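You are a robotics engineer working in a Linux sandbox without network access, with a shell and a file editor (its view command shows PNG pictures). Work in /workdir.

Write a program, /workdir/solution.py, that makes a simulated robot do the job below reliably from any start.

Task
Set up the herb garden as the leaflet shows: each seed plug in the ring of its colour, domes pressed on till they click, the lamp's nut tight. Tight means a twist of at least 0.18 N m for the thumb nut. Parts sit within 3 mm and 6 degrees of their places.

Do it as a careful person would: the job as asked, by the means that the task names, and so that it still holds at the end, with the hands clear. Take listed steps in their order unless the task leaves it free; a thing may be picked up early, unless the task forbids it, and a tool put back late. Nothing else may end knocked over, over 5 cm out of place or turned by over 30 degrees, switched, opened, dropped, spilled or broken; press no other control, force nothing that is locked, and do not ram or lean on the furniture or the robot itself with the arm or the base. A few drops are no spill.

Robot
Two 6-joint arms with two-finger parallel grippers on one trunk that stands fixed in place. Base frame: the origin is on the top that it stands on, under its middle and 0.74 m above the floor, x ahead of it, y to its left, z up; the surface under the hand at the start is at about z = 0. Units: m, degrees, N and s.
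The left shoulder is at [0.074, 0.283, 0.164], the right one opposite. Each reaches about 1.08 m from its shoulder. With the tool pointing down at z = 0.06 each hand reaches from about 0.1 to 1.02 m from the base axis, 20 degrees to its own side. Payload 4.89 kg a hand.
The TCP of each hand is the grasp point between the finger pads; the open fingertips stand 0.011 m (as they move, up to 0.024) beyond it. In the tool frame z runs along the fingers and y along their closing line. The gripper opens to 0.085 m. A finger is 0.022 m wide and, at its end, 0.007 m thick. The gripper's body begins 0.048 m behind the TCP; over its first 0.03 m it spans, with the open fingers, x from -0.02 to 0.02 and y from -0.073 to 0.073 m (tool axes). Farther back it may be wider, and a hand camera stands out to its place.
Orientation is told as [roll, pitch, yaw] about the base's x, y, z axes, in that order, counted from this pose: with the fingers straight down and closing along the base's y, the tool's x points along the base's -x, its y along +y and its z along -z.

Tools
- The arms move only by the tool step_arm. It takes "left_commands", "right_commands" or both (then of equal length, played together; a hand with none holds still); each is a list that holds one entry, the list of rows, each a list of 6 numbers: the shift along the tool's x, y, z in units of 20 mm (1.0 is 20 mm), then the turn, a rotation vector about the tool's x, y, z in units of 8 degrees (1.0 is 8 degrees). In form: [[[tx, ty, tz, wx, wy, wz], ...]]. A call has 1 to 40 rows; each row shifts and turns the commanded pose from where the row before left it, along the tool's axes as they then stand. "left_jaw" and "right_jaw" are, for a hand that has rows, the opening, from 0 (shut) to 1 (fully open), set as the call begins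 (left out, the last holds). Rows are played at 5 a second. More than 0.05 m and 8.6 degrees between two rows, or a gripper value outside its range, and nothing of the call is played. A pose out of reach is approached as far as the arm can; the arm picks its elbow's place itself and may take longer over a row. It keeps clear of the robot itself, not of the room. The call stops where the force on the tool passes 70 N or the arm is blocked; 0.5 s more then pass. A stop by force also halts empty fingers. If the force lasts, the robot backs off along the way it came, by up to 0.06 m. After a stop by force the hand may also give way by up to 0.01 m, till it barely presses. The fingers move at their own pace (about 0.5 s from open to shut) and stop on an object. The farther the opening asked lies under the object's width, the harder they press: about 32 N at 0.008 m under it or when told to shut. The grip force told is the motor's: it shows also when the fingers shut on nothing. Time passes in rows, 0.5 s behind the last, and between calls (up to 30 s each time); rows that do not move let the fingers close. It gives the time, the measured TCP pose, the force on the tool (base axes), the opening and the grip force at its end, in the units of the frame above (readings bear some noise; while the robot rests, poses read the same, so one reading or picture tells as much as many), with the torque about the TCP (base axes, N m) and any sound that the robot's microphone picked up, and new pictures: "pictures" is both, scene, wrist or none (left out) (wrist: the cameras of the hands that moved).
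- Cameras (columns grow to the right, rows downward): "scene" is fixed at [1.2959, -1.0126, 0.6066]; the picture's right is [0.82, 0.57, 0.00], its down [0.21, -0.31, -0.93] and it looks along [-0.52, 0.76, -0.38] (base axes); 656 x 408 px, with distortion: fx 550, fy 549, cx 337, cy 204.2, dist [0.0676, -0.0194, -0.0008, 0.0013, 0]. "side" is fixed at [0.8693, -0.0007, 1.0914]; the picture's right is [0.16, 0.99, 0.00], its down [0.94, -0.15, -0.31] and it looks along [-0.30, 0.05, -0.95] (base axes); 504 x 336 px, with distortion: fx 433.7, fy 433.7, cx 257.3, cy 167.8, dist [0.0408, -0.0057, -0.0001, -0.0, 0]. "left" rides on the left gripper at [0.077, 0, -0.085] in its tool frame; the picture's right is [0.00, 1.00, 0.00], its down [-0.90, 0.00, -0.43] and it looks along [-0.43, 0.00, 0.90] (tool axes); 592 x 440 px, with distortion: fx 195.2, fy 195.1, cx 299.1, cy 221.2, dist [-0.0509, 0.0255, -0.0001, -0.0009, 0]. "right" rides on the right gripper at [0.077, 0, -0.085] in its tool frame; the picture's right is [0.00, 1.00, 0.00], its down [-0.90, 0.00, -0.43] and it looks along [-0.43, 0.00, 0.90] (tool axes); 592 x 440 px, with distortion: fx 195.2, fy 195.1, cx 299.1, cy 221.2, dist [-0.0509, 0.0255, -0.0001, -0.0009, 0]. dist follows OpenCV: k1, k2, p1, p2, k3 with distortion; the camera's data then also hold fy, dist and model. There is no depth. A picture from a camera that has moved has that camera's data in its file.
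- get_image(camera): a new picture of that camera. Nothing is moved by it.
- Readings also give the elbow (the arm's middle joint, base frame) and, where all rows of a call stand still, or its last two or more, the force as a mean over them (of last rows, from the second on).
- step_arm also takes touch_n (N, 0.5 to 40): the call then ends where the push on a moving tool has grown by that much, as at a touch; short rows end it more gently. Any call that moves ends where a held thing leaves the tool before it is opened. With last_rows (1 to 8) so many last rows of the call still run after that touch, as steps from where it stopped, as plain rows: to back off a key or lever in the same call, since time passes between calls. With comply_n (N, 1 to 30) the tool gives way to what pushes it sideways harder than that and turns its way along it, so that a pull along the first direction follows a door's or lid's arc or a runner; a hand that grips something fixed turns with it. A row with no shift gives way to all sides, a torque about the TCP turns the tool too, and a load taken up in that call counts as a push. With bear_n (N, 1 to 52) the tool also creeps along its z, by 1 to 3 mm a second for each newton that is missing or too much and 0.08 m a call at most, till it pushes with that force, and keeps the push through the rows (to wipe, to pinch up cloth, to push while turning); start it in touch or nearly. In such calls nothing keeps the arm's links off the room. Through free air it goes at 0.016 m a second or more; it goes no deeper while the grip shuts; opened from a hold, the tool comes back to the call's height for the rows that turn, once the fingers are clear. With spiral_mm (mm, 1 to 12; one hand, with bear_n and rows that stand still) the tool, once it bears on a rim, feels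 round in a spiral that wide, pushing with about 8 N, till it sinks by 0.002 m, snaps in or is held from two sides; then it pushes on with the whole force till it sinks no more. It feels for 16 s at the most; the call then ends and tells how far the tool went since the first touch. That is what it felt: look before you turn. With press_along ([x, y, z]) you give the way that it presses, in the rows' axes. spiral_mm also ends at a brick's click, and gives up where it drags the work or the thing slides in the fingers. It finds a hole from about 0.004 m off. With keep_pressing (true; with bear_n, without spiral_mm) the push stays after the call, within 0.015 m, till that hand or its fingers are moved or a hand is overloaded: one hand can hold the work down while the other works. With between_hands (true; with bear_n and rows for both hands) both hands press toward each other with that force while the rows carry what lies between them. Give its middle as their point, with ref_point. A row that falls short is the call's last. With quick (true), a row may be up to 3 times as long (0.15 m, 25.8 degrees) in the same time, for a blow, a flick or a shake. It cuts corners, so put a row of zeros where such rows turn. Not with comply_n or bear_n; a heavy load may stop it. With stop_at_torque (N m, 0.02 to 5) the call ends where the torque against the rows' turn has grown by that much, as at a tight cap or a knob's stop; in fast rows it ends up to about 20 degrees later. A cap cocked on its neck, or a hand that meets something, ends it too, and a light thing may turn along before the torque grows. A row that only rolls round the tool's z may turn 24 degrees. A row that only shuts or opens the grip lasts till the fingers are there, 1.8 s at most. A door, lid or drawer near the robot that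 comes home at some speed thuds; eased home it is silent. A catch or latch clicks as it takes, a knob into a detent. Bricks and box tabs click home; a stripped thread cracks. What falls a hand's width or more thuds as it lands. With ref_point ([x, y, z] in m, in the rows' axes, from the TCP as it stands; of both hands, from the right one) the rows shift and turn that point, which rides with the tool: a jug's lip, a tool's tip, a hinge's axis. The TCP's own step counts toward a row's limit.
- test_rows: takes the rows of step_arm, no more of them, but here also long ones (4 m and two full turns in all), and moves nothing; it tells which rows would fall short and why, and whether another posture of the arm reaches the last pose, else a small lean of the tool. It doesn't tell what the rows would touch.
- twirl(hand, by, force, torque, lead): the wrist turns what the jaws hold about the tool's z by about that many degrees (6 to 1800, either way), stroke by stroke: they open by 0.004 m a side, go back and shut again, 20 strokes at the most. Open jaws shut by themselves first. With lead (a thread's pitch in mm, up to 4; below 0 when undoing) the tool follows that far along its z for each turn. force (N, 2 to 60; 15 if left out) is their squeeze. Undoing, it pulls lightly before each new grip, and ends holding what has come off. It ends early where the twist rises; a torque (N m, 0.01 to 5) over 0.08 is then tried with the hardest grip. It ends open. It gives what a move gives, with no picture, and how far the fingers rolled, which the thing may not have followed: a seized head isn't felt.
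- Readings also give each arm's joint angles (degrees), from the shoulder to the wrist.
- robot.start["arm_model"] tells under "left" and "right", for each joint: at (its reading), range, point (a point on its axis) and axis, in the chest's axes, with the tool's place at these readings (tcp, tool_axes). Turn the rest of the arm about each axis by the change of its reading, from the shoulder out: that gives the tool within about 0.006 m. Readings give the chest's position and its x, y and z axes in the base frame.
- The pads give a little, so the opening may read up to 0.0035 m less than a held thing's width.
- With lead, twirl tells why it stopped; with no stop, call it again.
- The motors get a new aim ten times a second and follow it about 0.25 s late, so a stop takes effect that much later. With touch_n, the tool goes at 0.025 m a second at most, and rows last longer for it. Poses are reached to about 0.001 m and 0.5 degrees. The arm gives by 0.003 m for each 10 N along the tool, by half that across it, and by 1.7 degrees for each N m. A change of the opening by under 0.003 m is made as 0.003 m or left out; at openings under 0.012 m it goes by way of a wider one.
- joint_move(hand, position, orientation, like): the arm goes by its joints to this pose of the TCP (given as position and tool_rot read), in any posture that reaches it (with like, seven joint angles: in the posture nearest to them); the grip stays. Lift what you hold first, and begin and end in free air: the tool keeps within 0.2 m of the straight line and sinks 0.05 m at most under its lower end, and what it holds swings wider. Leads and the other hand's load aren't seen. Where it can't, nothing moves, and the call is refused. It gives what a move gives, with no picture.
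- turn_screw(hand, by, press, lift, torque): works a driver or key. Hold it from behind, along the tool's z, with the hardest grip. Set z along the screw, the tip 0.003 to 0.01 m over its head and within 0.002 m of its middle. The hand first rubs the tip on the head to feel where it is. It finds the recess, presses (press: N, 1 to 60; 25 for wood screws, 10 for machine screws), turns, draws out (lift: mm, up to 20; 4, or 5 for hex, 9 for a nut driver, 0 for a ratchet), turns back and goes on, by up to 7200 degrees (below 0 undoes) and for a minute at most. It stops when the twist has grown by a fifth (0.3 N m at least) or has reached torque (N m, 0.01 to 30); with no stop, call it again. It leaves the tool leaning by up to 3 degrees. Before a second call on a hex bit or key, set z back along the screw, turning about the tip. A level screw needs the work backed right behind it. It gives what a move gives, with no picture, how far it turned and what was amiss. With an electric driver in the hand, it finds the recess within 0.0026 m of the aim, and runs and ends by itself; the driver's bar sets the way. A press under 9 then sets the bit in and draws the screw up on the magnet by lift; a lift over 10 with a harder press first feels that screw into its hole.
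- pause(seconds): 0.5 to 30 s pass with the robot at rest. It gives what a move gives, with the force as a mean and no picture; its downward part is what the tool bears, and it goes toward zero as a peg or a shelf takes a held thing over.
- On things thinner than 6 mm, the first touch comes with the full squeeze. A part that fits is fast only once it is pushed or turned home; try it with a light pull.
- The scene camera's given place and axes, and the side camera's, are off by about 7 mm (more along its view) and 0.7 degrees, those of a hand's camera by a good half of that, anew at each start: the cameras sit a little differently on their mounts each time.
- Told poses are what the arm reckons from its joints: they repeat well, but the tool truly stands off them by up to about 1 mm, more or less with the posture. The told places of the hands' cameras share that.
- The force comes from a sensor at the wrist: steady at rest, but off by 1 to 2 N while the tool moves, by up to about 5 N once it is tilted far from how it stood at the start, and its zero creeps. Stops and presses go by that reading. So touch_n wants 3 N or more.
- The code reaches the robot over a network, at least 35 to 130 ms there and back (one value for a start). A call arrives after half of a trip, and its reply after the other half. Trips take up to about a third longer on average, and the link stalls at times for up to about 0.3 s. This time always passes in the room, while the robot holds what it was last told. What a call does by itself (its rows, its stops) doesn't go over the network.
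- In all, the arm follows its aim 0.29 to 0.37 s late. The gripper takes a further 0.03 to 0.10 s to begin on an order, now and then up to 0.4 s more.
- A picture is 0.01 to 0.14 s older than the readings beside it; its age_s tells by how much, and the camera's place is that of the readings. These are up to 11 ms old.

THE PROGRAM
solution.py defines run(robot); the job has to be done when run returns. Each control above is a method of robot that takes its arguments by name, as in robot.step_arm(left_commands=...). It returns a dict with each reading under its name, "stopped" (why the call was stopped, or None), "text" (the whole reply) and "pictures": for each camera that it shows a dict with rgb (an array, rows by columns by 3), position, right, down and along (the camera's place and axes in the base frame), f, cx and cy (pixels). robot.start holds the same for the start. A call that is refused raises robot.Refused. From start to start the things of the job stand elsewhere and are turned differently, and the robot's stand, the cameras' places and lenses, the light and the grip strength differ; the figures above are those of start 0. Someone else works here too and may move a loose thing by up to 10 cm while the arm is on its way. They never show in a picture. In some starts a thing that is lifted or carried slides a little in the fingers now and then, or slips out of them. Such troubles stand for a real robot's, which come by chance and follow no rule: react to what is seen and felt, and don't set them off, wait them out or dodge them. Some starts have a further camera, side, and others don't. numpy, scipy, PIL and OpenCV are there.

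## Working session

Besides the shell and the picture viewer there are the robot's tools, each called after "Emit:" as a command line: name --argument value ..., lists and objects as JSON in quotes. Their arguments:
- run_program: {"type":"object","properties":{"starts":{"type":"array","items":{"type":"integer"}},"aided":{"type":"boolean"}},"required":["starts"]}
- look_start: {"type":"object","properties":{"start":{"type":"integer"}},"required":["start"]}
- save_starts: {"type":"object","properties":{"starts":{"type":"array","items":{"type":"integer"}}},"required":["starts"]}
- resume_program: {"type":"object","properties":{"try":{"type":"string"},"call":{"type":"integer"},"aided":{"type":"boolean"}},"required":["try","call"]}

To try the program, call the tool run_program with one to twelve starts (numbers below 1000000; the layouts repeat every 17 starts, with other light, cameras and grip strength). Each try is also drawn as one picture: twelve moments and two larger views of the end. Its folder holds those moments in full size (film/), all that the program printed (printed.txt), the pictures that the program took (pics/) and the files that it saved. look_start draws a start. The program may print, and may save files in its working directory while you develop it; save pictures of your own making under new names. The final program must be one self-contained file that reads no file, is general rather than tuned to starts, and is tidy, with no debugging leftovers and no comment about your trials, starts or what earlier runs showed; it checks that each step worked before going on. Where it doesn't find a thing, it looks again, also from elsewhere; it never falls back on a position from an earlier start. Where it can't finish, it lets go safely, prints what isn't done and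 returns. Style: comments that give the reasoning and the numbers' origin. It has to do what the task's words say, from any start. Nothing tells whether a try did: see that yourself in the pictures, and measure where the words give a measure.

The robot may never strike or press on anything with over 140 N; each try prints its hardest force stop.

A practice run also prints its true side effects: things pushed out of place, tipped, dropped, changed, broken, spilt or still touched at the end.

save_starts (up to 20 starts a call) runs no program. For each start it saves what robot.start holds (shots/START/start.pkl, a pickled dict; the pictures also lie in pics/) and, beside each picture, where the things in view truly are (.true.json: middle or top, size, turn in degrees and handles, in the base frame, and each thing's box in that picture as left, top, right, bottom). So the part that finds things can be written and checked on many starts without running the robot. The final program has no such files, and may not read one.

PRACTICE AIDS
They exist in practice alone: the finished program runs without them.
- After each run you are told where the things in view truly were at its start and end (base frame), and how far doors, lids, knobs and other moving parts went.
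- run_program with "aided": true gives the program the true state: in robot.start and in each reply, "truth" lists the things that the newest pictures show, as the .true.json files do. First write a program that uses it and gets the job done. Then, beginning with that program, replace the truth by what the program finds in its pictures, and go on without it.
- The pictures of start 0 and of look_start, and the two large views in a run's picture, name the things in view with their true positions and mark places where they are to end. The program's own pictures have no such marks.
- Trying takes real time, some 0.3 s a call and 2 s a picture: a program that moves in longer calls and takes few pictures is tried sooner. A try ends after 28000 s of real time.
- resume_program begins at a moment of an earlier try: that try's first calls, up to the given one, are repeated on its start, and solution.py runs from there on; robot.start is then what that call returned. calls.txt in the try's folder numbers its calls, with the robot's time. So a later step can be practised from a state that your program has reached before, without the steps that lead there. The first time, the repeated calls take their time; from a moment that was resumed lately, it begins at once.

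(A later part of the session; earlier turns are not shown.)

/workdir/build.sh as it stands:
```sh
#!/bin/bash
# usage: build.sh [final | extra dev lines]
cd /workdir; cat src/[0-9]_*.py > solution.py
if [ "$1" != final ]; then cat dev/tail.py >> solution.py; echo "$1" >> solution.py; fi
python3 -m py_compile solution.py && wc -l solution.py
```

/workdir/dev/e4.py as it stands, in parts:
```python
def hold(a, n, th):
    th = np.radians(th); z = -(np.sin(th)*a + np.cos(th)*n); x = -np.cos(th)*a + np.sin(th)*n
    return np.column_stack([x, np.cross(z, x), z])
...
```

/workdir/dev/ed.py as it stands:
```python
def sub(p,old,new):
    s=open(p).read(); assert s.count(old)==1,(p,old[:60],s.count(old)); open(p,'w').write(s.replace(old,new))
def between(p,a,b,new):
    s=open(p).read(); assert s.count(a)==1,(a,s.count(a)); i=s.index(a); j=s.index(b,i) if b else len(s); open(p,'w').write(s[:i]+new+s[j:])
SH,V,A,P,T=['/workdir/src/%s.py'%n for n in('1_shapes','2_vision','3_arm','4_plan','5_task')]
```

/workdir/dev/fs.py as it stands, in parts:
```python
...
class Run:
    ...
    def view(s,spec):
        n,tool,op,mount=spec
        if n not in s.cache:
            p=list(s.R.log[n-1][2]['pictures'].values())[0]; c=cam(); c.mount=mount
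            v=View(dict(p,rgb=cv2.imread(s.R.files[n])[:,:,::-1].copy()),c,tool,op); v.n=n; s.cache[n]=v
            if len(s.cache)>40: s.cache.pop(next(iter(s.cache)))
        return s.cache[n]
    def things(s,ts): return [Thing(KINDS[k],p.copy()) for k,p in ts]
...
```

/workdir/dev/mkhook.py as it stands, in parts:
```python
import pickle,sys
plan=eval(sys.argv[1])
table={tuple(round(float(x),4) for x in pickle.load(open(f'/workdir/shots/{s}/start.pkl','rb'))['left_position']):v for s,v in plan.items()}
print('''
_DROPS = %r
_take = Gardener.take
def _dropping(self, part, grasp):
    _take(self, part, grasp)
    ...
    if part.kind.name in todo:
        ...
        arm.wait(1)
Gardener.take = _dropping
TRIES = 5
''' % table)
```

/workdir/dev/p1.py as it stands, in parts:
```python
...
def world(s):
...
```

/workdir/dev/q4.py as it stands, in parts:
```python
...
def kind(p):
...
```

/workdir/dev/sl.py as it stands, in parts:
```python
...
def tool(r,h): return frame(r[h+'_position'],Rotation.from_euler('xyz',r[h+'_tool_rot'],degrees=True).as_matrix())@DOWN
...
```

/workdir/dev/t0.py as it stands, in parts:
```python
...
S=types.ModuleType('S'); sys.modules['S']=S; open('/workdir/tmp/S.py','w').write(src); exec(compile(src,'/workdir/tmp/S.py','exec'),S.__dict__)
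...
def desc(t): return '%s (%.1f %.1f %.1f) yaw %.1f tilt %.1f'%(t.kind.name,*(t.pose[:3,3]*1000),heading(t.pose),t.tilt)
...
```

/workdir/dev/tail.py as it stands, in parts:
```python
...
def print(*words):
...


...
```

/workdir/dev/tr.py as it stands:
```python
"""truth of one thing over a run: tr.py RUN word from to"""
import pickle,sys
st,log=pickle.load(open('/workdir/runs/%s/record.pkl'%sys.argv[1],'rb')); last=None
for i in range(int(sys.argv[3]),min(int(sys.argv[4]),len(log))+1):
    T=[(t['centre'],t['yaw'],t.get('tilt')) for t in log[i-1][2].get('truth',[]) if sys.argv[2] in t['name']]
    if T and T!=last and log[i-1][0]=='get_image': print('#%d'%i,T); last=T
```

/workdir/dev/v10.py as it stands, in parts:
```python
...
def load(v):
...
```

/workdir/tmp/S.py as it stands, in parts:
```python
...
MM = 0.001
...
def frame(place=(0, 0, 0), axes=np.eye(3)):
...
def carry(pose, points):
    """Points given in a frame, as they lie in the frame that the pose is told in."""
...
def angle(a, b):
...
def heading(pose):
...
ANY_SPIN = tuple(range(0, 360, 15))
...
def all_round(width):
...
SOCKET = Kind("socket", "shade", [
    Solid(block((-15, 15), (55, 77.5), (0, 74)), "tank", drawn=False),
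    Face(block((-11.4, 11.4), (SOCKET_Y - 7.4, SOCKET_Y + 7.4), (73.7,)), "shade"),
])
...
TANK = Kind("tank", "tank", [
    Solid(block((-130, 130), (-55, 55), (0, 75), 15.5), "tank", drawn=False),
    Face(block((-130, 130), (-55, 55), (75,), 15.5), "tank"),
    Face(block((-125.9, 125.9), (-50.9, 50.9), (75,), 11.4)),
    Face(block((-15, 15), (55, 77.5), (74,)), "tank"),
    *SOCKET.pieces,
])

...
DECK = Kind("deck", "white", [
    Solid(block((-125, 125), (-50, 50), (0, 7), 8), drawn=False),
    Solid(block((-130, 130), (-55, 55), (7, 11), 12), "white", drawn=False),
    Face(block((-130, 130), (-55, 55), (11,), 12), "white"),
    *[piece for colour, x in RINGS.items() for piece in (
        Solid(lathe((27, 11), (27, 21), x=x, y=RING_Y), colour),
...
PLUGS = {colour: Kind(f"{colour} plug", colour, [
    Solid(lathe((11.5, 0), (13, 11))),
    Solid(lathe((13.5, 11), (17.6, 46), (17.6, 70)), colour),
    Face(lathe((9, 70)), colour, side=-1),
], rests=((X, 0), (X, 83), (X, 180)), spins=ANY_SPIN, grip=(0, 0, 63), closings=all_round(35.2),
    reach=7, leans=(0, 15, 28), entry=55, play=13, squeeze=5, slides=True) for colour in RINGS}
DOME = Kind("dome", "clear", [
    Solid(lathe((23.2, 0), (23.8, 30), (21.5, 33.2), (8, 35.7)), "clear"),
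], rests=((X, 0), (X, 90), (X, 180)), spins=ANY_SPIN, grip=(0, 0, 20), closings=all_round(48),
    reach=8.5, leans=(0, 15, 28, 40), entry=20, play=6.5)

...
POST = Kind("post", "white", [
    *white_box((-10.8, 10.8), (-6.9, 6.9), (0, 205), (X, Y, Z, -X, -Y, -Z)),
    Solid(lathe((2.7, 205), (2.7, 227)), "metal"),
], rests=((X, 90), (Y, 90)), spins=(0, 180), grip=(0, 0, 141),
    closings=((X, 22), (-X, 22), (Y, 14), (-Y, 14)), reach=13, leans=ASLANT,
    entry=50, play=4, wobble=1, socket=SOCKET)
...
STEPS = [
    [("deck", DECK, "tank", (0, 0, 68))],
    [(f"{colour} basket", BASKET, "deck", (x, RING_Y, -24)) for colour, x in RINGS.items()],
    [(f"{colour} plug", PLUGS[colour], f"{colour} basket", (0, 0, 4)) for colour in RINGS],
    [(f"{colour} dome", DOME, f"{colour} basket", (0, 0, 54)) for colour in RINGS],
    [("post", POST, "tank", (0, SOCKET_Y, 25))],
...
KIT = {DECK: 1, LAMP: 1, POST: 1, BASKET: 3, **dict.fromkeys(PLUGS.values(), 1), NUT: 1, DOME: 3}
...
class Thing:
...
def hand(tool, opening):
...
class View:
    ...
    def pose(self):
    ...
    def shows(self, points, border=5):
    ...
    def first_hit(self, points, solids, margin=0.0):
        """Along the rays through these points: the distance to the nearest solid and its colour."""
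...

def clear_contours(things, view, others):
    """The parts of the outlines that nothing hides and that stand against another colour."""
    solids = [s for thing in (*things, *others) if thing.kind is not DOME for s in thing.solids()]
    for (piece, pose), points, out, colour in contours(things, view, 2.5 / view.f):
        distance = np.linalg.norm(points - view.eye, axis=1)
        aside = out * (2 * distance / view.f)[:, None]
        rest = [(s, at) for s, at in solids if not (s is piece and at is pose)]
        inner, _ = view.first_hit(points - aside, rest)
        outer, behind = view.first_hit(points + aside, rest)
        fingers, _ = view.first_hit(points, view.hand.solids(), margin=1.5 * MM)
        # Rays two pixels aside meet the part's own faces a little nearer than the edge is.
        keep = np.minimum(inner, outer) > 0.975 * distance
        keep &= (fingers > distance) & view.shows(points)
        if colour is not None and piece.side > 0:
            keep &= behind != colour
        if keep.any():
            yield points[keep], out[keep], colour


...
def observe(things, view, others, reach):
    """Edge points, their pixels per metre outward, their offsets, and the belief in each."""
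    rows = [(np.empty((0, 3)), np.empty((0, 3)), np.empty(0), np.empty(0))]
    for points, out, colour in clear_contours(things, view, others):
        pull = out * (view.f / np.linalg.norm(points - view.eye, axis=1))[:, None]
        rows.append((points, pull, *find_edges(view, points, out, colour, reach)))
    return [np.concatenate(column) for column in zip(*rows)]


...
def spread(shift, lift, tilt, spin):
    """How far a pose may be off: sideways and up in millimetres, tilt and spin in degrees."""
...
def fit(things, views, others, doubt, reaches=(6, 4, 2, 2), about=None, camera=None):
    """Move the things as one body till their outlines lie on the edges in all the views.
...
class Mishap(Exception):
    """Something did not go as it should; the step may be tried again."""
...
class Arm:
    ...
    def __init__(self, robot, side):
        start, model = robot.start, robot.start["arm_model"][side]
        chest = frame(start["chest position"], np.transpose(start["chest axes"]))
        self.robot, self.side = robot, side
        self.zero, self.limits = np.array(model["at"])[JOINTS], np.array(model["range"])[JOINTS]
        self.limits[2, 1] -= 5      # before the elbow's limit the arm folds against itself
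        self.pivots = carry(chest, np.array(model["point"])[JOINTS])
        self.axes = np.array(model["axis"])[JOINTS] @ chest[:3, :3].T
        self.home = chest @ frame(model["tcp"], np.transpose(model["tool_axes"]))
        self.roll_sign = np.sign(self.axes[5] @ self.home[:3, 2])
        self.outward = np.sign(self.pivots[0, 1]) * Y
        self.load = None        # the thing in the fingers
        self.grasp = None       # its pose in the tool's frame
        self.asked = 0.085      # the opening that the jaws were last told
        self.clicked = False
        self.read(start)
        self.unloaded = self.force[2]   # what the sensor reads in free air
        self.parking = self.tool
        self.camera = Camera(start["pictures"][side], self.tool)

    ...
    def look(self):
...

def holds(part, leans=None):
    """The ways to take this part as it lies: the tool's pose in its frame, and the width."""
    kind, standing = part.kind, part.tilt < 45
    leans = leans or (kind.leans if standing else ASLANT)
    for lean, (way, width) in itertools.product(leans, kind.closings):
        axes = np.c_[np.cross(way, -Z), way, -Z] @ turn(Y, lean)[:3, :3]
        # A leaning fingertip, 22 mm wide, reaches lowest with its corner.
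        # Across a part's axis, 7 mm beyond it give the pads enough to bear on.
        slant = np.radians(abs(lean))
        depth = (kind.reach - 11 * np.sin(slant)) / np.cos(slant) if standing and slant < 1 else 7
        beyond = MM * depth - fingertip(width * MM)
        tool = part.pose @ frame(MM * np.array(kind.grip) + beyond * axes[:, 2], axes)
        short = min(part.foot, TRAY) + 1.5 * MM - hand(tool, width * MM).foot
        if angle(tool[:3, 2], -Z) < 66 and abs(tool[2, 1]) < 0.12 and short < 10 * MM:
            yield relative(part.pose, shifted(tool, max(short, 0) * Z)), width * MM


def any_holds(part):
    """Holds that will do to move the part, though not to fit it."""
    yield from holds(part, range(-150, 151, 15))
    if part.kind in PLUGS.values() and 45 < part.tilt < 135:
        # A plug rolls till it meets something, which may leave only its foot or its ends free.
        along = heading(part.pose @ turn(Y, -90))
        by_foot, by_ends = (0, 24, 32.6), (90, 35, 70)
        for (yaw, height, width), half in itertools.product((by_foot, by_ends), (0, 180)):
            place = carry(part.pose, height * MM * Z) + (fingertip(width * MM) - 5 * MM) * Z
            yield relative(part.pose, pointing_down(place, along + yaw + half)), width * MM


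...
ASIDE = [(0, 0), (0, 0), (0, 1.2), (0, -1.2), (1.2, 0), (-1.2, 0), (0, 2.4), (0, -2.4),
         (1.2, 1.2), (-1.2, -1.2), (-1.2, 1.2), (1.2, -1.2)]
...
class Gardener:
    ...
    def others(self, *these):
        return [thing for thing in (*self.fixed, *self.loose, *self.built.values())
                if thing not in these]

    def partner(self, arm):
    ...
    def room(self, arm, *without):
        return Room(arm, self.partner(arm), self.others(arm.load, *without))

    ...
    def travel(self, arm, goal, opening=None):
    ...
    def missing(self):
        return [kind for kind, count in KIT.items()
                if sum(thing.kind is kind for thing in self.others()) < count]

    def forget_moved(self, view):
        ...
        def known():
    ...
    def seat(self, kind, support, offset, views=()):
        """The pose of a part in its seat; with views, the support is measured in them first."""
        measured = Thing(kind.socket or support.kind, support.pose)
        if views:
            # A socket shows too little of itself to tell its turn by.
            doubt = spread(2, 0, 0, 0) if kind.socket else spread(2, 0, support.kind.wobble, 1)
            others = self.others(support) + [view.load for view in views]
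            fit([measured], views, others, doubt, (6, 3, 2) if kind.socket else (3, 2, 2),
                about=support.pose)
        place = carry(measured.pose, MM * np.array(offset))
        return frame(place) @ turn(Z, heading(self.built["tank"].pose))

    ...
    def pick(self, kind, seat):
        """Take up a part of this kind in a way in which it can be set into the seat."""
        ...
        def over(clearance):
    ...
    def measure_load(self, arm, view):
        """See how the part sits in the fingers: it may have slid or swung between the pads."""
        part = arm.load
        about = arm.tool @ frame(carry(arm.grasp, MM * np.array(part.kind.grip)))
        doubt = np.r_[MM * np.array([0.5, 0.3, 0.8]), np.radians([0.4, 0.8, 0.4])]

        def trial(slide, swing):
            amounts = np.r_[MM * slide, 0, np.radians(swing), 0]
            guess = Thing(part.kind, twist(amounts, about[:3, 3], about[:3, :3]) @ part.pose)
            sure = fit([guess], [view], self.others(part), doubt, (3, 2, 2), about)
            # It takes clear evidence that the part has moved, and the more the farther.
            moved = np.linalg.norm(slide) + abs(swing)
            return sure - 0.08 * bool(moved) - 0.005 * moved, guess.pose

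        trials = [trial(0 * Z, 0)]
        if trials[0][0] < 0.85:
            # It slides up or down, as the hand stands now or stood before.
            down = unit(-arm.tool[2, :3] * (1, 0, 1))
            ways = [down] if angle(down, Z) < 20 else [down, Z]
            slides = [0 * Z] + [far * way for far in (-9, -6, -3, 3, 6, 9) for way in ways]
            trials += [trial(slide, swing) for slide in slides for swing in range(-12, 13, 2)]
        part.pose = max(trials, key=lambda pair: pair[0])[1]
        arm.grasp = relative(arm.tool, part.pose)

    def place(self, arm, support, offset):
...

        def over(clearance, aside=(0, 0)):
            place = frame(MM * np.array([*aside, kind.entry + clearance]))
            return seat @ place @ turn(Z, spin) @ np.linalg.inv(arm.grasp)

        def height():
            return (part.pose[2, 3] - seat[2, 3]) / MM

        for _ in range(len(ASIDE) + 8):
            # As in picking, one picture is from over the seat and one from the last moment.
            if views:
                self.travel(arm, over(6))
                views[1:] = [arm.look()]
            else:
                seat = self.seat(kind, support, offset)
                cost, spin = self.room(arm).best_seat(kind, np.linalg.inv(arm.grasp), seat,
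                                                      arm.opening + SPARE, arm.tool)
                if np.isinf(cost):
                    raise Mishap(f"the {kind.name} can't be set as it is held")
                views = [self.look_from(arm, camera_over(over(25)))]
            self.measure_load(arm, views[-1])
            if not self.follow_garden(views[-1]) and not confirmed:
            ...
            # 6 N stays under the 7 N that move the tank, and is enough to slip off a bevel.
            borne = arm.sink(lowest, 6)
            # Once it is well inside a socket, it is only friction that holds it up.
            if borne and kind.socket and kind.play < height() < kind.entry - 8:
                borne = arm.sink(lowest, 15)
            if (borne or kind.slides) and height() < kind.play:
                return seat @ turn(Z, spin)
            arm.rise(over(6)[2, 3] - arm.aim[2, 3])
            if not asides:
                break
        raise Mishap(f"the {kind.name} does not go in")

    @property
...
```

View /workdir/tmp/a.png

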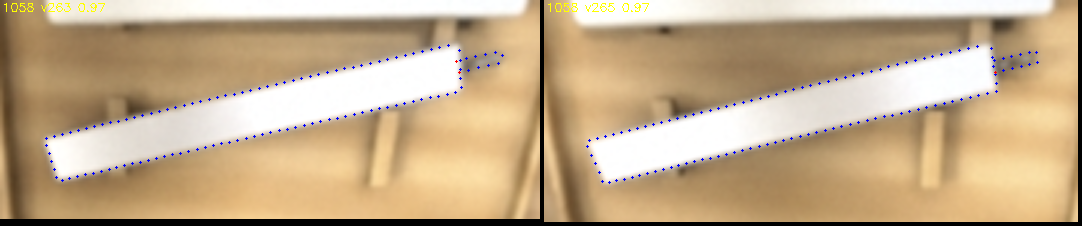

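```bash
cd /workdir/dev && python3 fs.py 024_start1016 314 328 | grep -E "dome" | cut -c1-170; python3 tr.py 024_start1016 dome 314 342 | cut -c1-200; cat > q22.py <<'EOF'
"""force at the end of free moves"""
import sys,glob,pickle,numpy as np
out=[]
for d in sorted(sum((glob.glob('/workdir/runs/%s_*'%p) for p in sys.argv[1].split(',')),[])):
    try: st,log=pickle.load(open(d+'/record.pkl','rb'))
    except Exception: continue
    for n,(nm,a,r,_) in enumerate(log,1):
        if nm!='step_arm' or 'refused' in r or 'touch_n' in a or 'bear_n' in a: continue
        h='left' if 'left_commands' in a else 'right'
        if np.abs(a[h+'_commands']).max()<1e-6: continue
        out.append((round(float(np.linalg.norm(r[h+'_ft_force'])),1),d.split('/')[-1],n,round(r[h+'_width']*1000)))
out.sort(reverse=True); print(len(out),out[:24])
EOF
python3 q22.py 020,021,022,023,024
```

```text
     fit[1159] take_stock v[314, 316] 0.53 dome (474.4 -97.7 27.2) yaw 52.8 tilt 90.0 moved [-0.1, -0.9, -2.1] err [-59.4, 222.6, -2.8] true yaw -148 tilt 124
     fit[1160] take_stock v[314, 316] 0.67 dome (552.0 -340.2 29.5) yaw -154.6 tilt 89.8 moved [-0.2, 0.8, 0.5] err [-3.7, 6.9, -0.5] true yaw -148 tilt 124
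     fit[1161] take_stock v[314, 316] 0.52 dome (547.6 -328.9 47.1) yaw -9.5 tilt 179.4 moved [-0.6, 1.3, 4.8] err [-0.4, 2.3, -0.7] true yaw -148 tilt 124
     fit[1162] take_stock v[314, 316] 0.52 dome (547.6 -328.8 47.4) yaw -11.0 tilt 179.4 moved [-0.5, 1.4, 5.1] err [-0.4, 2.4, -0.5] true yaw -148 tilt 124
     fit[1163] take_stock v[314, 316] 0.55 dome (491.7 -92.9 25.3) yaw -28.6 tilt 89.9 moved [1.8, -3.3, -3.7] err [-64.9, 222.5, -4.7] true yaw -148 tilt 124
     fit[1164] take_stock v[314, 316] 0.52 dome (547.6 -328.7 47.5) yaw -11.1 tilt 179.4 moved [-0.6, 1.5, 5.2] err [-0.4, 2.4, -0.4] true yaw -148 tilt 124
     fit[1165] take_stock v[314, 316] 0.69 dome (552.4 -340.8 30.0) yaw -153.9 tilt 89.7 moved [-0.6, 1.2, 1.1] err [-3.5, 6.2, 0.1] true yaw -148 tilt 124
     fit[1169] measure v[318] 0.61 dome (552.6 -340.5 29.7) yaw -153.8 tilt 89.4 moved [0.2, 0.3, -0.2] err [-3.3, 6.5, -0.1] true yaw -148 tilt 124
     fit[1173] measure v[318, 320] 0.62 dome (552.7 -340.2 30.3) yaw -153.8 tilt 88.5 moved [0.1, 0.2, 0.8] err [-3.2, 6.8, 0.7] true yaw -148 tilt 124
     fit[1174] trial v[325] 0.48 dome (352.7 36.7 143.0) yaw -153.6 tilt 0.1 moved [0.0, -0.1, -0.1] err [-0.3, -0.4, 6.8] true yaw -144 tilt 147
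     fit[1178] trial v[325] 0.57 dome (352.1 38.6 143.5) yaw -153.7 tilt 6.0 moved [0.3, 0.0, 0.3] err [-0.1, -0.1, 7.3] true yaw -144 tilt 147
     fit[1346] trial v[327] 0.56 dome (355.5 34.8 130.0) yaw -154.5 tilt 0.4 moved [0.2, 0.2, -0.1] err [0.5, -0.4, 6.9] true yaw -145 tilt 148
     fit[1464] trial v[327] 0.67 dome (353.8 38.4 124.7) yaw -154.5 tilt 12.5 moved [0.2, 0.0, 0.1] err [0.4, -0.1, 1.1] true yaw -145 tilt 148
#314 [([0.572, -0.458, 0.023], 92.0, 0), ([0.568, -0.373, 0.023], 94.0, 0), ([0.548, -0.331, 0.03], -148.0, 124)]
#325 [([0.572, -0.458, 0.023], 92.0, 0), ([0.568, -0.373, 0.023], 93.0, 0), ([0.353, 0.037, 0.154], -144.0, 147)]
#327 [([0.572, -0.458, 0.023], 92.0, 0), ([0.568, -0.373, 0.023], 93.0, 0), ([0.355, 0.035, 0.141], -145.0, 148)]
#342 [([0.572, -0.458, 0.023], 92.0, 0), ([0.568, -0.373, 0.023], 93.0, 0), ([0.284, 0.201, 0.018], -71.0, 180)]
8697 [(40.2, '022_start1014', 819, 47), (39.4, '024_start1016', 330, 47), (38.4, '022_start1014', 824, 47), (38.0, '022_start1014', 823, 47), (37.4, '022_start1014', 820, 47), (36.7, '022_start1014', 822, 47), (36.6, '020_start1004', 305, 47), (36.4, '024_start1016', 329, 47), (36.3, '020_start1004', 308, 47), (36.3, '020_start1004', 306, 47), (35.3, '020_start1004', 309, 47), (35.2, '022_start1014', 815, 47), (35.0, '020_start1004', 310, 47), (34.9, '022_start1014', 816, 47), (34.8, '022_start1014', 812, 47), (34.4, '022_start1014', 813, 47), (33.8, '022_start1014', 774, 47), (33.6, '022_start1014', 775, 47), (33.2, '022_start1014', 776, 47), (32.7, '020_start1004', 248, 47), (32.3, '022_start1014', 772, 47), (32.2, '020_start1004', 301, 47), (32.2, '020_start1004', 245, 47), (32.0, '022_start1014', 771, 47)]
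```

```bash
cd /workdir/dev && sed -i 's/^out.sort.*/out.sort(reverse=True); seen=set(); print([o for o in out if (o[1],o[3]) not in seen and not seen.add((o[1],o[3]))][:22])/' q22.py && python3 q22.py 020,021,022,023,024; sed -n 1,200p rp.py | head -60
```

```text
[(40.2, '022_start1014', 819, 47), (39.4, '024_start1016', 330, 47), (36.6, '020_start1004', 305, 47), (21.6, '022_start1014', 329, 48), (13.5, '024_start1023', 382, 3), (7.4, '023_start1018', 43, 3), (6.5, '024_start1025', 43, 3), (6.2, '022_start1009', 41, 3), (5.5, '023_start1018', 252, 58), (5.4, '022_start1014', 238, 35), (5.3, '022_start1013', 573, 3), (5.2, '020_start1008', 349, 3), (5.1, '023_start1013', 173, 3), (5.1, '022_start1011', 175, 35), (4.9, '023_start1019', 262, 22), (4.9, '020_start1003', 41, 3), (4.7, '024_start1023', 257, 58), (4.4, '024_start1021', 322, 3), (4.4, '020_start1004', 569, 3), (4.4, '020_start1004', 459, 32), (4.3, '022_start1012', 322, 32), (4.3, '021_start100', 300, 3)]
"""Replay a recorded try offline.  python3 rp.py RUN [-v] ; module use: replay(RUN, hook)"""
from t0 import *
import os, traceback
names={'herb tank':TANK,'planting deck':DECK,'lamp post':POST,'grow lamp':LAMP,'net basket':BASKET,'basil seed plug':PLUGS['green'],'chive seed plug':PLUGS['purple'],'catnip seed plug':PLUGS['orange'],'clear dome':DOME,'thumb nut':NUT,'herb garden leaflet':LEAFLET}
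class End(BaseException): pass
class Replay:
    class Refused(Exception): pass
    def __init__(s,run,upto=None):
        s.dir='/workdir/runs/'+run; s.start,s.log=pickle.load(open(s.dir+'/record.pkl','rb')); s.n=0; s.upto=upto or len(s.log); s.truth=s.start.get('truth',[]); s.verbose=False
        files=[f for f in sorted(glob.glob(s.dir+'/pics/*.png'),key=lambda f:int(os.path.basename(f).split('_')[0])) if not os.path.basename(f).startswith('000')]; s.files=dict(zip([i+1 for i,l in enumerate(s.log) if l[2].get('pictures')],files))
    def __getattr__(s,name):
        def call(**a):
            if s.n>=s.upto: raise End('end of record')
            if name=='get_image':
                while s.log[s.n][0]!='get_image' and s.n<s.upto-1: s.n+=1; s.catch_up()
            elif s.log[s.n][0]=='get_image' and s.n: # an extra move that the record lacks
                k=s.n
                while s.log[k][0]=='get_image': k-=1
                return s.log[k][2]
            nm,args,r,_=s.log[s.n]; s.n+=1
            if 'refused' in r: raise s.Refused(r['refused'])
            r=dict(r); r['pictures']={c:dict(p,rgb=cv2.imread(s.files[s.n])[:,:,::-1].copy()) for c,p in r['pictures'].items()}
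            if r.get('truth'): s.truth=r['truth']
            if s.verbose and nm!='get_image': print('   ',brief(s.n,nm,args,r))
            return r
        return call
    def catch_up(s):
        r=s.log[s.n-1][2]
        for a in s.arms:
            if a.side+'_position' in r: a.read(r)
def brief(n,nm,args,r):
    h='left' if 'left_commands' in args or args.get('hand')=='left' else 'right'
    return '#%d t=%.0f %s %s rows %d %s -> p %s rot %s F %s w %.1f g %.0f %s %s'%(n,r['t'],nm[:5],h[0],len(args.get(h+'_commands',[[]])[0]),{k:(round(v,3) if isinstance(v,float) else v) for k,v in args.items() if 'commands' not in k and k!='press_along'},np.round(np.array(r[h+'_position'])*1000,1).tolist(),r[h+'_tool_rot'],r[h+'_ft_force'],r[h+'_width']*1000,r[h+'_finger_force'],(r['stopped'] or '')[:75],[l for l in r['text'].split('\n') if l.startswith(('heard','fingers rolled')) or 'leant' in l] or '')
def vs_truth(t,truth):
    c=[x for x in truth if names.get(x['name']) is t.kind]
    if not c: return ''
    lo,hi=t.points.min(0),t.points.max(0); x=min(c,key=lambda x:np.linalg.norm(np.array(x['centre'])-t.middle))
    return ' err %s true yaw %.0f tilt %s'%(np.round((t.middle-x['centre'])*1000,1).tolist(),x['yaw'],x.get('tilt',''))
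FITS=[]
def replay(run,upto=None,verbose=True,quiet_search=True):
    R=Replay(run,upto); R.verbose=verbose; fit0,search0,look0,init0=S.fit,S.search,S.Arm.look,S.Arm.__init__; depth=[0]; R.arms=[]; R.views={}
    def fit(things,views,others,doubt,*a,**k):
        before=[replace(t) for t in things]; sure=fit0(things,views,others,doubt,*a,**k)
        if not depth[0]:
            who=sys._getframe(1).f_code.co_name
            FITS.append(dict(who=who,n=R.n,before=before,after=[replace(t) for t in things],views=list(views),others=[replace(t) for t in others],doubt=doubt,a=a,k=k,sure=sure,truth=R.truth))
            if verbose and (who!='forget_moved' or sure<.55): print('  fit[%d] %s v%s %.2f %s moved %s%s%s'%(len(FITS)-1,who,[v.n for v in views],sure,desc(things[0]),np.round((things[0].middle-before[0].middle)*1000,1).tolist(),vs_truth(things[0],R.truth),' mount %s'%mdesc(k['camera']) if k.get('camera') else ''))
        return sure
    def search(kind,view,*a,**k):
        depth[0]+=1; res=search0(kind,view,*a,**k); depth[0]-=1
        if verbose and res: print('  search v%d'%view.n,[desc(t) for t in res[:4]])
        return res
    def look(self): v=look0(self); v.n=R.n; v.opening_=self.opening; R.views[R.n]=v; return v
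    def init(self,*a): init0(self,*a); R.arms.append(self)
    S.fit,S.search,S.Arm.look,S.Arm.__init__=fit,search,look,init
    g0=S.Gardener.__init__
    def ginit(self,r): g0(self,r); R.g=self
    S.Gardener.__init__=ginit
    try: S.run(R)
    except End as e: print(e)
```

```bash
cd /workdir && rm -rf tmp/src_024 && cp -r src tmp/src_024 && cat > /tmp/e3.py <<'EOF'
import sys; sys.path.insert(0,'/workdir/dev')
from ed import *
# 1: the load hides things in its own view only, and is kept out of the search's reach
sub(V,'''def clear_contours(things, view, others):
    """The parts of the outlines that nothing hides and that stand against another colour."""
    solids = [s for thing in (*things, *others) if thing.kind is not DOME for s in thing.solids()]
''','''def clear_contours(things, view, others, reach=2):
    """The parts of the outlines that nothing hides and that stand against another colour.

    A held part comes close to its seat, so its edges are kept beyond the search's reach (pixels).
    """
    solids = [s for thing in (*things, *others) if thing.kind is not DOME for s in thing.solids()]
    held = view.load.solids() if view.load and view.load.kind not in (DOME, things[0].kind) else []
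''')
sub(V,'''        # Rays two pixels aside meet''','''        load, _ = view.first_hit(points, held, margin=reach * distance.mean() / view.f)
        # Rays two pixels aside meet''')
sub(V,"keep &= (fingers > distance) & view.shows(points)","keep &= (np.minimum(fingers, load) > distance) & view.shows(points)")
sub(V,'''    for points, out, colour in clear_contours(things, view, others):
        pull''','''    for points, out, colour in clear_contours(things, view, others, reach):
        pull''')
sub(T,'''        return [thing for thing in (*self.fixed, *self.loose, *self.built.values())
                if thing not in these]
''','''        """All that stands on the table, but for these."""
        return [thing for thing in (*self.fixed, *self.loose, *self.built.values())
                if thing not in (*these, self.right.load, self.left.load)]
''')
sub(T,"self.others(arm.load, *without))","self.others(*without))")
sub(T,'''        return [kind for kind, count in KIT.items()
                if sum(thing.kind is kind for thing in self.others()) < count]
''','''        known = collections.Counter(thing.kind for thing in (*self.loose, *self.built.values()))
        return [kind for kind, count in KIT.items() if known[kind] < count]
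''')
between(T,'''        measured = Thing(kind.socket or support.kind, support.pose)''','''        place = carry(measured.pose''','''        # The deck has to match the tank's turn to half a degree, so that is kept as measured.
        measured = support if kind is DECK else Thing(kind.socket or support.kind, support.pose)
        if views:
            # A socket shows too little of itself to tell its turn by.
            doubt = spread(2, 0, 0, 0) if kind.socket else spread(2, 0, support.kind.wobble, 1)
            fit([measured], views, self.others(support), doubt,
                (6, 3, 2) if kind.socket else (3, 2, 2), about=support.pose)
''')
sub(SH,'''    *SOCKET.pieces,
])''','''    *SOCKET.pieces,
], wobble=0)''')
sub(T,'''            sure = fit([guess], [view], self.others(part), doubt, (3, 2, 2), about)''','''            sure = fit([guess], [view], self.others(), doubt, (3, 2, 2), about)''')
sub(T,"        part.pose = max(trials, key=lambda pair: pair[0])[1]\n","        part.pose = view.load.pose = max(trials, key=lambda pair: pair[0])[1]\n")
# 3: both pictures anew after a miss
sub(T,"for _ in range(len(ASIDE) + 8):","for _ in range(2 * len(ASIDE) + 8):")
sub(T,'''                self.travel(arm, over(6))
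                views[1:] = [arm.look()]
''','''                self.travel(arm, over(6))
                views.append(arm.look())
''')
sub(T,'''            if not asides:
                break
        raise Mishap(f"the {kind.name} does not go in")''','''            if not asides:
                break
            views = []      # the miss may have nudged the garden
        raise Mishap(f"the {kind.name} does not go in")''')
# 4: the post anywhere along its length
sub(P,'''def holds(part, leans=None):''','''def holds(part, leans=None, grip=None):''')
sub(P,"frame(MM * np.array(kind.grip) + beyond","frame(MM * np.array(grip or kind.grip) + beyond")
sub(P,'''    if part.kind in PLUGS.values() and 45''','''    if part.kind is POST:       # one of its ends may lie against something
        for height in (102, 75, 50, 165):
            yield from holds(part, (-90, 90), (0, 0, height))
    if part.kind in PLUGS.values() and 45''')
# 5: the dome can lie on its bevel
sub(SH,'''], rests=((X, 0), (X, 90), (X, 180)), spins=ANY_SPIN, grip=(0, 0, 20), closings=all_round(48),
    reach=8.5, leans=(0, 15, 28, 40), entry=20, play=6.5)''','''], rests=((X, 0), (X, 90), (X, 125), (X, 180)), spins=ANY_SPIN, grip=(0, 0, 20),
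    closings=all_round(48), reach=8.5, leans=(0, 15, 28, 40), entry=20, play=6.5)''')
# 6: contact at the end of a free move
sub(A,'''        self.unloaded = self.force[2]

    def settle''','''        if np.linalg.norm(self.force) > 18:     # well over the sensor's 5 N and any load's weight
            raise Mishap(f"the {self.side} hand has met something")
        self.unloaded = self.force[2]

    def settle''')
EOF
python3 /tmp/e3.py && ./build.sh "" && cd dev && cat t0.py | head -20 && cat > q23.py <<'EOF'
"""redo follow_garden + seat of the stored runs with the present code: q23.py prefixes kind"""
from fs import *
for d in sorted(sum((glob.glob('/workdir/runs/%s*'%p) for p in sys.argv[1].split(',')),[])):
    r=Run(os.path.basename(d)); F=r.fits; want=sys.argv[2]
    I=[i for i,f in enumerate(F) if f['who']=='seat' and f['others'][-1][0]==want and F[i-1]['who']=='follow_garden'][:2]
    if len(I)<2 or len(F[I[1]]['views'])<2: continue
    garden=r.things(F[I[0]-1]['before']); views=[]; txt=''
    for i in I:
        f,g=F[i],F[i-1]; v=r.view(f['views'][-1]); views.append(v)
        O=r.things(g['others']); v.load=min((t for t in O if t.kind.name==want),key=lambda t:np.linalg.norm(t.middle-v.hand.pose[:3,3])); O.remove(v.load)
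        s1=S.fit(garden,[v],O,spread(3,0,0,1))
        k=v.load.kind; old0=r.things(f['before'])[0]; sup=min((t for t in garden if t.kind is (TANK if k is POST else old0.kind)),key=lambda t:np.linalg.norm(t.pose[:3,3]-old0.pose[:3,3]))
        m=sup if k is DECK else Thing(k.socket or sup.kind,sup.pose)
        s2=S.fit([m],views,O+[t for t in garden if t is not sup],spread(2,0,0,0) if k.socket else spread(2,0,sup.kind.wobble,1),(6,3,2) if k.socket else (3,2,2),about=sup.pose)
        txt+=' | follow %.2f->%.2f seat %.2f->%.2f'%(g['sure'],s1,f['sure'],s2)
    off=MM*np.array([j[3] for j in sum(STEPS,[]) if j[1] is k][0]); old=r.things(f['after'])[0]
    print(os.path.basename(d)[:3],os.path.basename(d)[9:],txt,'shift',np.round((carry(m.pose,off)-carry(old.pose,off))[:2]*1000,1).tolist(),'yaw %.2f'%(heading(garden[0].pose)-heading(g['after'][0][1])),flush=True)
EOF
python3 q23.py 021,024 deck
```

```text
1853 solution.py
import sys, json, time, pickle, numpy as np, cv2, glob, types
src=''.join(open(f).read() for f in sorted(glob.glob('/workdir/src/[0-9]_*.py')))
S=types.ModuleType('S'); sys.modules['S']=S; open('/workdir/tmp/S.py','w').write(src); exec(compile(src,'/workdir/tmp/S.py','exec'),S.__dict__)
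from S import *
from meas import sheet
def loadpic(path):
    j=json.load(open(path+'.json')); j['rgb']=cv2.imread(path+'.png')[:,:,::-1].copy()
    for k in('position','right','down','along'): j[k]=np.array(j[k])
    return j
_st=pickle.load(open('/workdir/shots/0/start.pkl','rb'))
def _told(p): return frame(p['position'],Rotation.from_matrix(np.c_[p['right'],p['down'],p['along']]).as_matrix())
_M={h:relative(frame(_st[h+'_position'],np.diag([-1.,1,-1])),_told(_st['pictures'][h])) for h in('left','right')}
_a=np.radians(25.5)
NOM=frame((.077,0,-.085),np.c_[(0,1,0),(-np.cos(_a),0,-np.sin(_a)),(-np.sin(_a),0,np.cos(_a))])
def cam(m=(0,)*6):
    c=Camera.__new__(Camera); c.told=NOM; c.mount=NOM@twist(np.r_[np.array(m[:3])*1e-3,np.radians(m[3:])],np.zeros(3)); return c
CAM0={'left':cam([4.4,2.1,-3.5,.05,0,-.24]),'right':cam([3.3,2.1,-7.7,-.09,-.6,-.24])}
def view0(path,w=0.085,camera=None):
    p=loadpic('/workdir/runs/'+path); h='left' if 'left' in path else 'right'
    v=View(p,camera or CAM0[h],_told(p)@np.linalg.inv(_M[h]),w); v.name=path; return v
021 100  | follow 0.96->0.96 seat 0.96->0.96 | follow 0.96->0.92 seat 0.72->0.94 shift [-0.1, 0.4] yaw 0.06
021 101  | follow 0.87->0.80 seat 0.86->0.80 | follow 0.94->0.91 seat 0.90->0.88 shift [-0.0, 0.0] yaw -0.06
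021 102  | follow 0.95->0.95 seat 0.95->0.95 | follow 0.84->0.87 seat 0.00->0.80 shift [0.4, 0.5] yaw 0.07
021 103  | follow 0.92->0.92 seat 0.92->0.92 | follow 0.93->0.96 seat 0.77->0.95 shift [-0.6, 0.1] yaw 0.16
021 104  | follow 0.98->0.98 seat 0.98->0.98 | follow 0.89->0.91 seat 0.90->0.91 shift [-0.6, 0.1] yaw -0.07
021 105  | follow 0.94->0.94 seat 0.94->0.94 | follow 0.97->0.98 seat 0.73->0.89 shift [-0.2, 0.2] yaw -0.02
021 106  | follow 0.97->0.98 seat 0.98->0.97 | follow 0.96->0.99 seat 0.86->0.94 shift [-0.2, -0.2] yaw -0.16
021 107  | follow 0.98->0.98 seat 0.98->0.98 | follow 0.83->0.83 seat 0.83->0.81 shift [-0.1, -0.2] yaw -0.10
021 108  | follow 0.97->0.97 seat 0.94->0.97 | follow 0.94->0.99 seat 0.50->0.92 shift [-0.4, -0.3] yaw 0.05
021 109  | follow 0.89->0.89 seat 0.90->0.89 | follow 0.91->0.96 seat 0.63->0.89 shift [-0.1, 0.1] yaw -0.04
021 110  | follow 0.93->0.93 seat 0.93->0.93 | follow 0.95->0.98 seat 0.69->0.80 shift [-0.8, -0.1] yaw 0.25
021 111  | follow 0.94->0.94 seat 0.94->0.94 | follow 0.94->1.00 seat 0.00->0.87 shift [-0.4, 0.4] yaw 0.08
024 1014  | follow 0.97->0.97 seat 0.96->0.96 | follow 0.97->0.99 seat 0.89->0.77 shift [-0.2, -0.3] yaw -0.31
024 1016  | follow 0.91->0.98 seat 0.99->0.98 | follow 0.85->0.68 seat 0.00->0.42 shift [-1.1, -1.1] yaw -1.09
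024 1021  | follow 0.91->0.91 seat 0.91->0.90 | follow 0.91->0.91 seat 0.92->0.88 shift [-0.6, 0.0] yaw 0.18
024 1022  | follow 0.99->0.99 seat 0.99->0.99 | follow 0.99->0.99 seat 0.61->0.83 shift [-0.9, 0.2] yaw -0.07
024 1023  | follow 0.94->0.94 seat 0.95->0.94 | follow 0.92->0.98 seat 0.60->0.92 shift [-0.2, 0.3] yaw 0.09
024 1024  | follow 0.96->0.96 seat 0.97->0.97 | follow 0.96->0.99 seat 0.87->0.96 shift [0.1, -0.1] yaw -0.17
024 1025  | follow 0.93->0.93 seat 0.95->0.93 | follow 0.89->0.87 seat 0.38->0.83 shift [0.3, 0.1] yaw 0.04
024 1026  | follow 0.95->0.94 seat 0.92->0.94 | follow 0.97->1.00 seat 0.92->0.91 shift [-0.5, -0.2] yaw -0.03
```

```bash
cd /workdir/dev && (python3 q23.py 021,024 post > /tmp/o1 & python3 q23.py 021,024 lamp > /tmp/o2; wait); cut -c1-130 /tmp/o1 | sed 's/follow //g; s/seat //g'; echo; sed 's/follow //g; s/seat //g' /tmp/o2; (python3 q23.py 021 nut > /tmp/o1 & python3 q23.py 021 basket > /tmp/o2; wait); for f in /tmp/o1 /tmp/o2; do echo; sed 's/.*| follow//' $f | tr '\n' ';'; done
```

```text
021 100  | 0.62->0.62 0.21->0.21 | 0.66->0.67 0.00->0.00 shift [-0.0, 0.0] yaw -0.01
021 101  | 0.77->0.78 1.00->1.00 | 0.81->0.82 0.78->0.83 shift [-0.2, 0.1] yaw 0.01
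021 102  | 0.76->0.77 0.98->0.98 | 0.79->0.79 0.81->0.83 shift [0.2, 0.1] yaw -0.02
021 103  | 0.67->0.66 0.62->0.63 | 0.64->0.65 0.00->0.00 shift [-0.3, -1.3] yaw -0.03
021 104  | 0.77->0.78 0.98->0.98 | 0.79->0.81 0.88->0.87 shift [0.1, 0.0] yaw -0.00
021 105  | 0.76->0.78 0.95->1.00 | 0.77->0.78 0.79->0.75 shift [-0.2, 0.4] yaw 0.15
021 106  | 0.50->0.50 0.50->0.51 | 0.51->0.51 0.00->0.01 shift [-0.5, -1.0] yaw 0.01
021 107  | 0.76->0.78 0.98->0.98 | 0.78->0.79 0.87->0.87 shift [-0.2, 0.4] yaw -0.01
021 109  | 0.74->0.76 1.00->1.00 | 0.75->0.77 0.87->0.81 shift [0.0, 0.4] yaw -0.02
021 110  | 0.45->0.43 0.65->0.65 | 0.47->0.47 0.13->0.12 shift [0.9, -0.4] yaw 0.00
021 111  | 0.77->0.77 1.00->1.00 | 0.76->0.77 0.87->0.83 shift [0.0, -0.1] yaw -0.03
024 1014  | 0.59->0.59 0.27->0.27 | 0.62->0.63 0.06->0.00 shift [0.2, -0.4] yaw -0.01
024 1021  | 0.65->0.65 0.28->0.28 | 0.62->0.63 0.00->0.00 shift [0.0, -0.0] yaw 0.02
024 1022  | 0.73->0.74 0.97->0.97 | 0.75->0.74 0.77->0.75 shift [-0.3, 0.0] yaw 0.00
024 1023  | 0.69->0.69 0.60->0.60 | 0.64->0.65 0.00->0.00 shift [-0.8, -0.2] yaw -0.01
024 1025  | 0.77->0.78 0.91->0.90 | 0.79->0.79 0.81->0.91 shift [-0.4, -0.3] yaw -0.00
024 1026  | 0.51->0.52 0.55->0.55 | 0.50->0.51 0.12->0.09 shift [-0.4, -1.0] yaw 0.01

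021 100  | 0.67->0.67 0.94->0.94 | 0.67->0.67 0.00->0.41 shift [-0.1, 0.3] yaw 0.02
021 101  | 0.64->0.64 0.92->0.92 | 0.66->0.66 0.00->0.31 shift [0.0, 0.2] yaw -0.02
021 102  | 0.58->0.58 0.82->0.82 | 0.62->0.61 0.00->0.45 shift [0.0, 0.2] yaw -0.02
021 103  | 0.64->0.64 0.97->0.97 | 0.68->0.67 0.00->0.42 shift [-0.1, 0.0] yaw -0.01
021 104  | 0.64->0.64 1.00->1.00 | 0.63->0.63 0.00->0.42 shift [-0.2, 0.3] yaw 0.00
021 105  | 0.65->0.65 0.97->0.97 | 0.64->0.64 0.00->0.32 shift [0.0, 0.2] yaw -0.01
021 106  | 0.59->0.58 0.84->0.84 | 0.62->0.61 0.00->0.44 shift [-0.1, -0.0] yaw 0.02
021 107  | 0.60->0.60 0.80->0.80 | 0.62->0.61 0.00->0.56 shift [-0.0, 0.1] yaw -0.01
021 108  | 0.58->0.57 0.97->0.97 | 0.64->0.64 0.00->0.24 shift [-1.2, 0.0] yaw 0.09
021 109  | 0.57->0.56 0.91->0.91 | 0.60->0.61 0.00->0.43 shift [0.4, 0.2] yaw -0.01
021 110  | 0.62->0.62 1.00->1.00 | 0.69->0.69 0.00->0.41 shift [-0.7, 0.1] yaw 0.01
021 111  | 0.62->0.62 0.91->0.91 | 0.67->0.67 0.00->0.42 shift [-0.1, 0.1] yaw -0.00
024 1014  | 0.64->0.64 0.96->0.96 | 0.69->0.68 0.00->0.34 shift [-0.2, -0.1] yaw 0.01
024 1021  | 0.59->0.59 1.00->1.00 | 0.62->0.62 0.00->0.32 shift [-0.4, -0.1] yaw -0.02
024 1022  | 0.58->0.59 0.96->0.96 | 0.58->0.57 0.00->0.28 shift [0.2, 0.3] yaw 0.01
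024 1023  | 0.64->0.64 0.95->0.95 | 0.65->0.64 0.00->0.41 shift [0.2, 0.0] yaw 0.01
024 1025  | 0.60->0.60 0.97->0.97 | 0.65->0.64 0.00->0.30 shift [0.1, 0.6] yaw 0.01
024 1026  | 0.61->0.60 0.99->0.99 | 0.65->0.65 0.00->0.42 shift [-0.0, -0.1] yaw -0.02

 0.72->0.71 seat 0.94->0.94 shift [0.1, 0.1] yaw 0.01; 0.68->0.67 seat 0.85->0.89 shift [0.0, 0.1] yaw -0.00; 0.66->0.66 seat 0.95->0.93 shift [-0.1, 0.1] yaw -0.00; 0.71->0.71 seat 0.96->0.96 shift [-0.1, 0.1] yaw 0.00; 0.68->0.69 seat 0.88->0.89 shift [-0.5, -0.5] yaw -0.00; 0.69->0.68 seat 0.89->0.92 shift [0.1, -0.2] yaw 0.01; 0.70->0.70 seat 0.84->0.82 shift [0.1, -0.3] yaw 0.00; 0.63->0.63 seat 0.86->0.96 shift [-0.3, -0.1] yaw -0.00; 0.64->0.65 seat 0.91->0.82 shift [-0.3, 0.7] yaw -0.00; 0.64->0.63 seat 0.94->0.94 shift [0.1, 0.4] yaw 0.00; 0.72->0.72 seat 0.96->0.97 shift [0.2, -0.1] yaw 0.00; 0.67->0.67 seat 0.96->0.97 shift [0.1, -0.1] yaw 0.03;
 0.92->0.92 seat 0.96->0.94 shift [0.0, 0.1] yaw -0.01; 0.88->0.89 seat 0.94->0.90 shift [0.1, 0.0] yaw -0.00; 0.86->0.86 seat 0.94->0.92 shift [0.0, 0.1] yaw 0.00; 0.89->0.89 seat 0.97->0.92 shift [-0.1, 0.1] yaw 0.00; 0.83->0.83 seat 0.88->0.89 shift [-0.0, -0.0] yaw -0.01; 0.93->0.92 seat 0.96->0.93 shift [0.0, 0.1] yaw 0.00; 0.79->0.80 seat 0.87->0.87 shift [-0.1, 0.0] yaw 0.00; 0.93->0.92 seat 0.97->0.94 shift [0.1, 0.0] yaw -0.01; 0.93->0.93 seat 0.91->0.91 shift [-0.1, -0.0] yaw 0.01; 0.91->0.91 seat 0.95->0.91 shift [0.1, 0.1] yaw -0.00; 0.89->0.89 seat 0.95->0.88 shift [-0.3, 0.2] yaw -0.00; 0.88->0.88 seat 0.96->0.89 shift [-0.0, 0.1] yaw 0.00;
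```

```bash
cd /workdir/dev && cat >> q21.py <<'EOF'
W=world(s%17); g.taken_from[DECK]=[t for t in W if t.kind is DECK][0].pose
note=[]
def take(p,gr): gr.arm.grasp=np.linalg.inv(gr.hold); gr.arm.tool=p.pose@gr.hold; note.append('%s tilt %d hold %s'%(gr.arm.side[0],angle(gr.arm.tool[:3,2],-Z),np.round(gr.hold[:3,3]*1000)))
def put(arm,pose): part.pose=pose; arm.tool=arm.parking; note.append('-> '+desc(part))
g.take,g.put_down,g.make_room=take,put,lambda:False
for k in range(2):
    t0=time.time()
    try: g.pick(POST,seat); print('ok',note); break
    except Mishap as e: print(e,note,time.time()-t0)
EOF
sed -i 's/^from fs import \*/from fs import *\nfrom p1 import world/' q21.py; python3 q21.py 024_start1024 1058 | tail -2; (timeout 500 python3 lie.py 'range(0,8)' 2 5 > /tmp/o1 & timeout 500 python3 lie.py 'range(8,17)' 2 5 > /tmp/o2; wait); cat /tmp/o1 /tmp/o2 | cut -c1-150 | awk '{printf "%s ; ", $0} END{print ""}' | sed 's/post 0 //g'
```

```text
the post could not be taken as it lay ['r tilt 0 hold [ 0. 17. 75.]', '-> post (417.7 -269.6 11.9) yaw 20.1 tilt 90.0'] 0.9546515941619873
ok ['r tilt 0 hold [ 0. 17. 75.]', '-> post (417.7 -269.6 11.9) yaw 20.1 tilt 90.0', 'r tilt 60 hold [  0.  16. 156.]']
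0 OK ['l tilt 60'] 0s ; 0 OK ['l tilt 36'] 0s ; 1 OK ['l tilt 60'] 0s ; 1 OK ['l tilt 60'] 0s ; 2 OK ['l tilt 36'] 0s ; 2 OK ['r tilt 0', '-> 90', 'r tilt 48'] 1s ; 3 OK ['l tilt 60'] 0s ; 3 OK ['l tilt 48'] 0s ; 4 OK ['l tilt 36'] 0s ; 4 OK ['l tilt 36'] 0s ; 5 OK ['l tilt 36'] 0s ; 5 OK ['l tilt 36'] 0s ; 6 OK ['l tilt 36'] 0s ; 6 OK ['l tilt 36'] 0s ; 7 OK ['l tilt 36'] 0s ; 7 OK ['l tilt 48'] 0s ; 8 OK ['l tilt 36'] 0s ; 8 OK ['l tilt 36'] 0s ; 9 OK ['l tilt 36'] 0s ; 9 OK ['l tilt 60'] 0s ; 10 OK ['l tilt 36'] 0s ; 10 OK ['l tilt 48'] 0s ; 11 OK ['l tilt 36'] 0s ; 11 OK ['l tilt 36'] 0s ; 12 OK ['l tilt 36'] 0s ; 12 OK ['l tilt 36'] 0s ; 13 OK ['l tilt 36'] 0s ; 13 OK ['l tilt 60'] 0s ; 14 OK ['l tilt 48'] 0s ; 14 OK ['l tilt 36'] 0s ; 15 OK ['l tilt 60'] 0s ; 15 OK ['l tilt 36'] 0s ; 16 OK ['r tilt 0', '-> 90', 'r tilt 60'] 2s ; 16 OK ['l tilt 36'] 0s ; 
```

```bash
cd /workdir && ./build.sh "$(python3 dev/mkhook.py "{1016:{'dome':(0.05,20),'green plug':(0.05,35)},1024:{'orange plug':(0.09,0),'post':(0.08,0)},1027:{'post':(0.12,0)},1028:{'post':(0.06,15),'nut':(0.06,0)},1029:{'post':(0.15,-20)},1030:{'deck':(0.10,0)},1031:{'deck':(0.13,0),'post':(0.1,0)},1032:{'nut':(0.12,0),'lamp':(0.10,0)}}" | sed 's/TRIES = 5//')"
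```

```text
1868 solution.py
```

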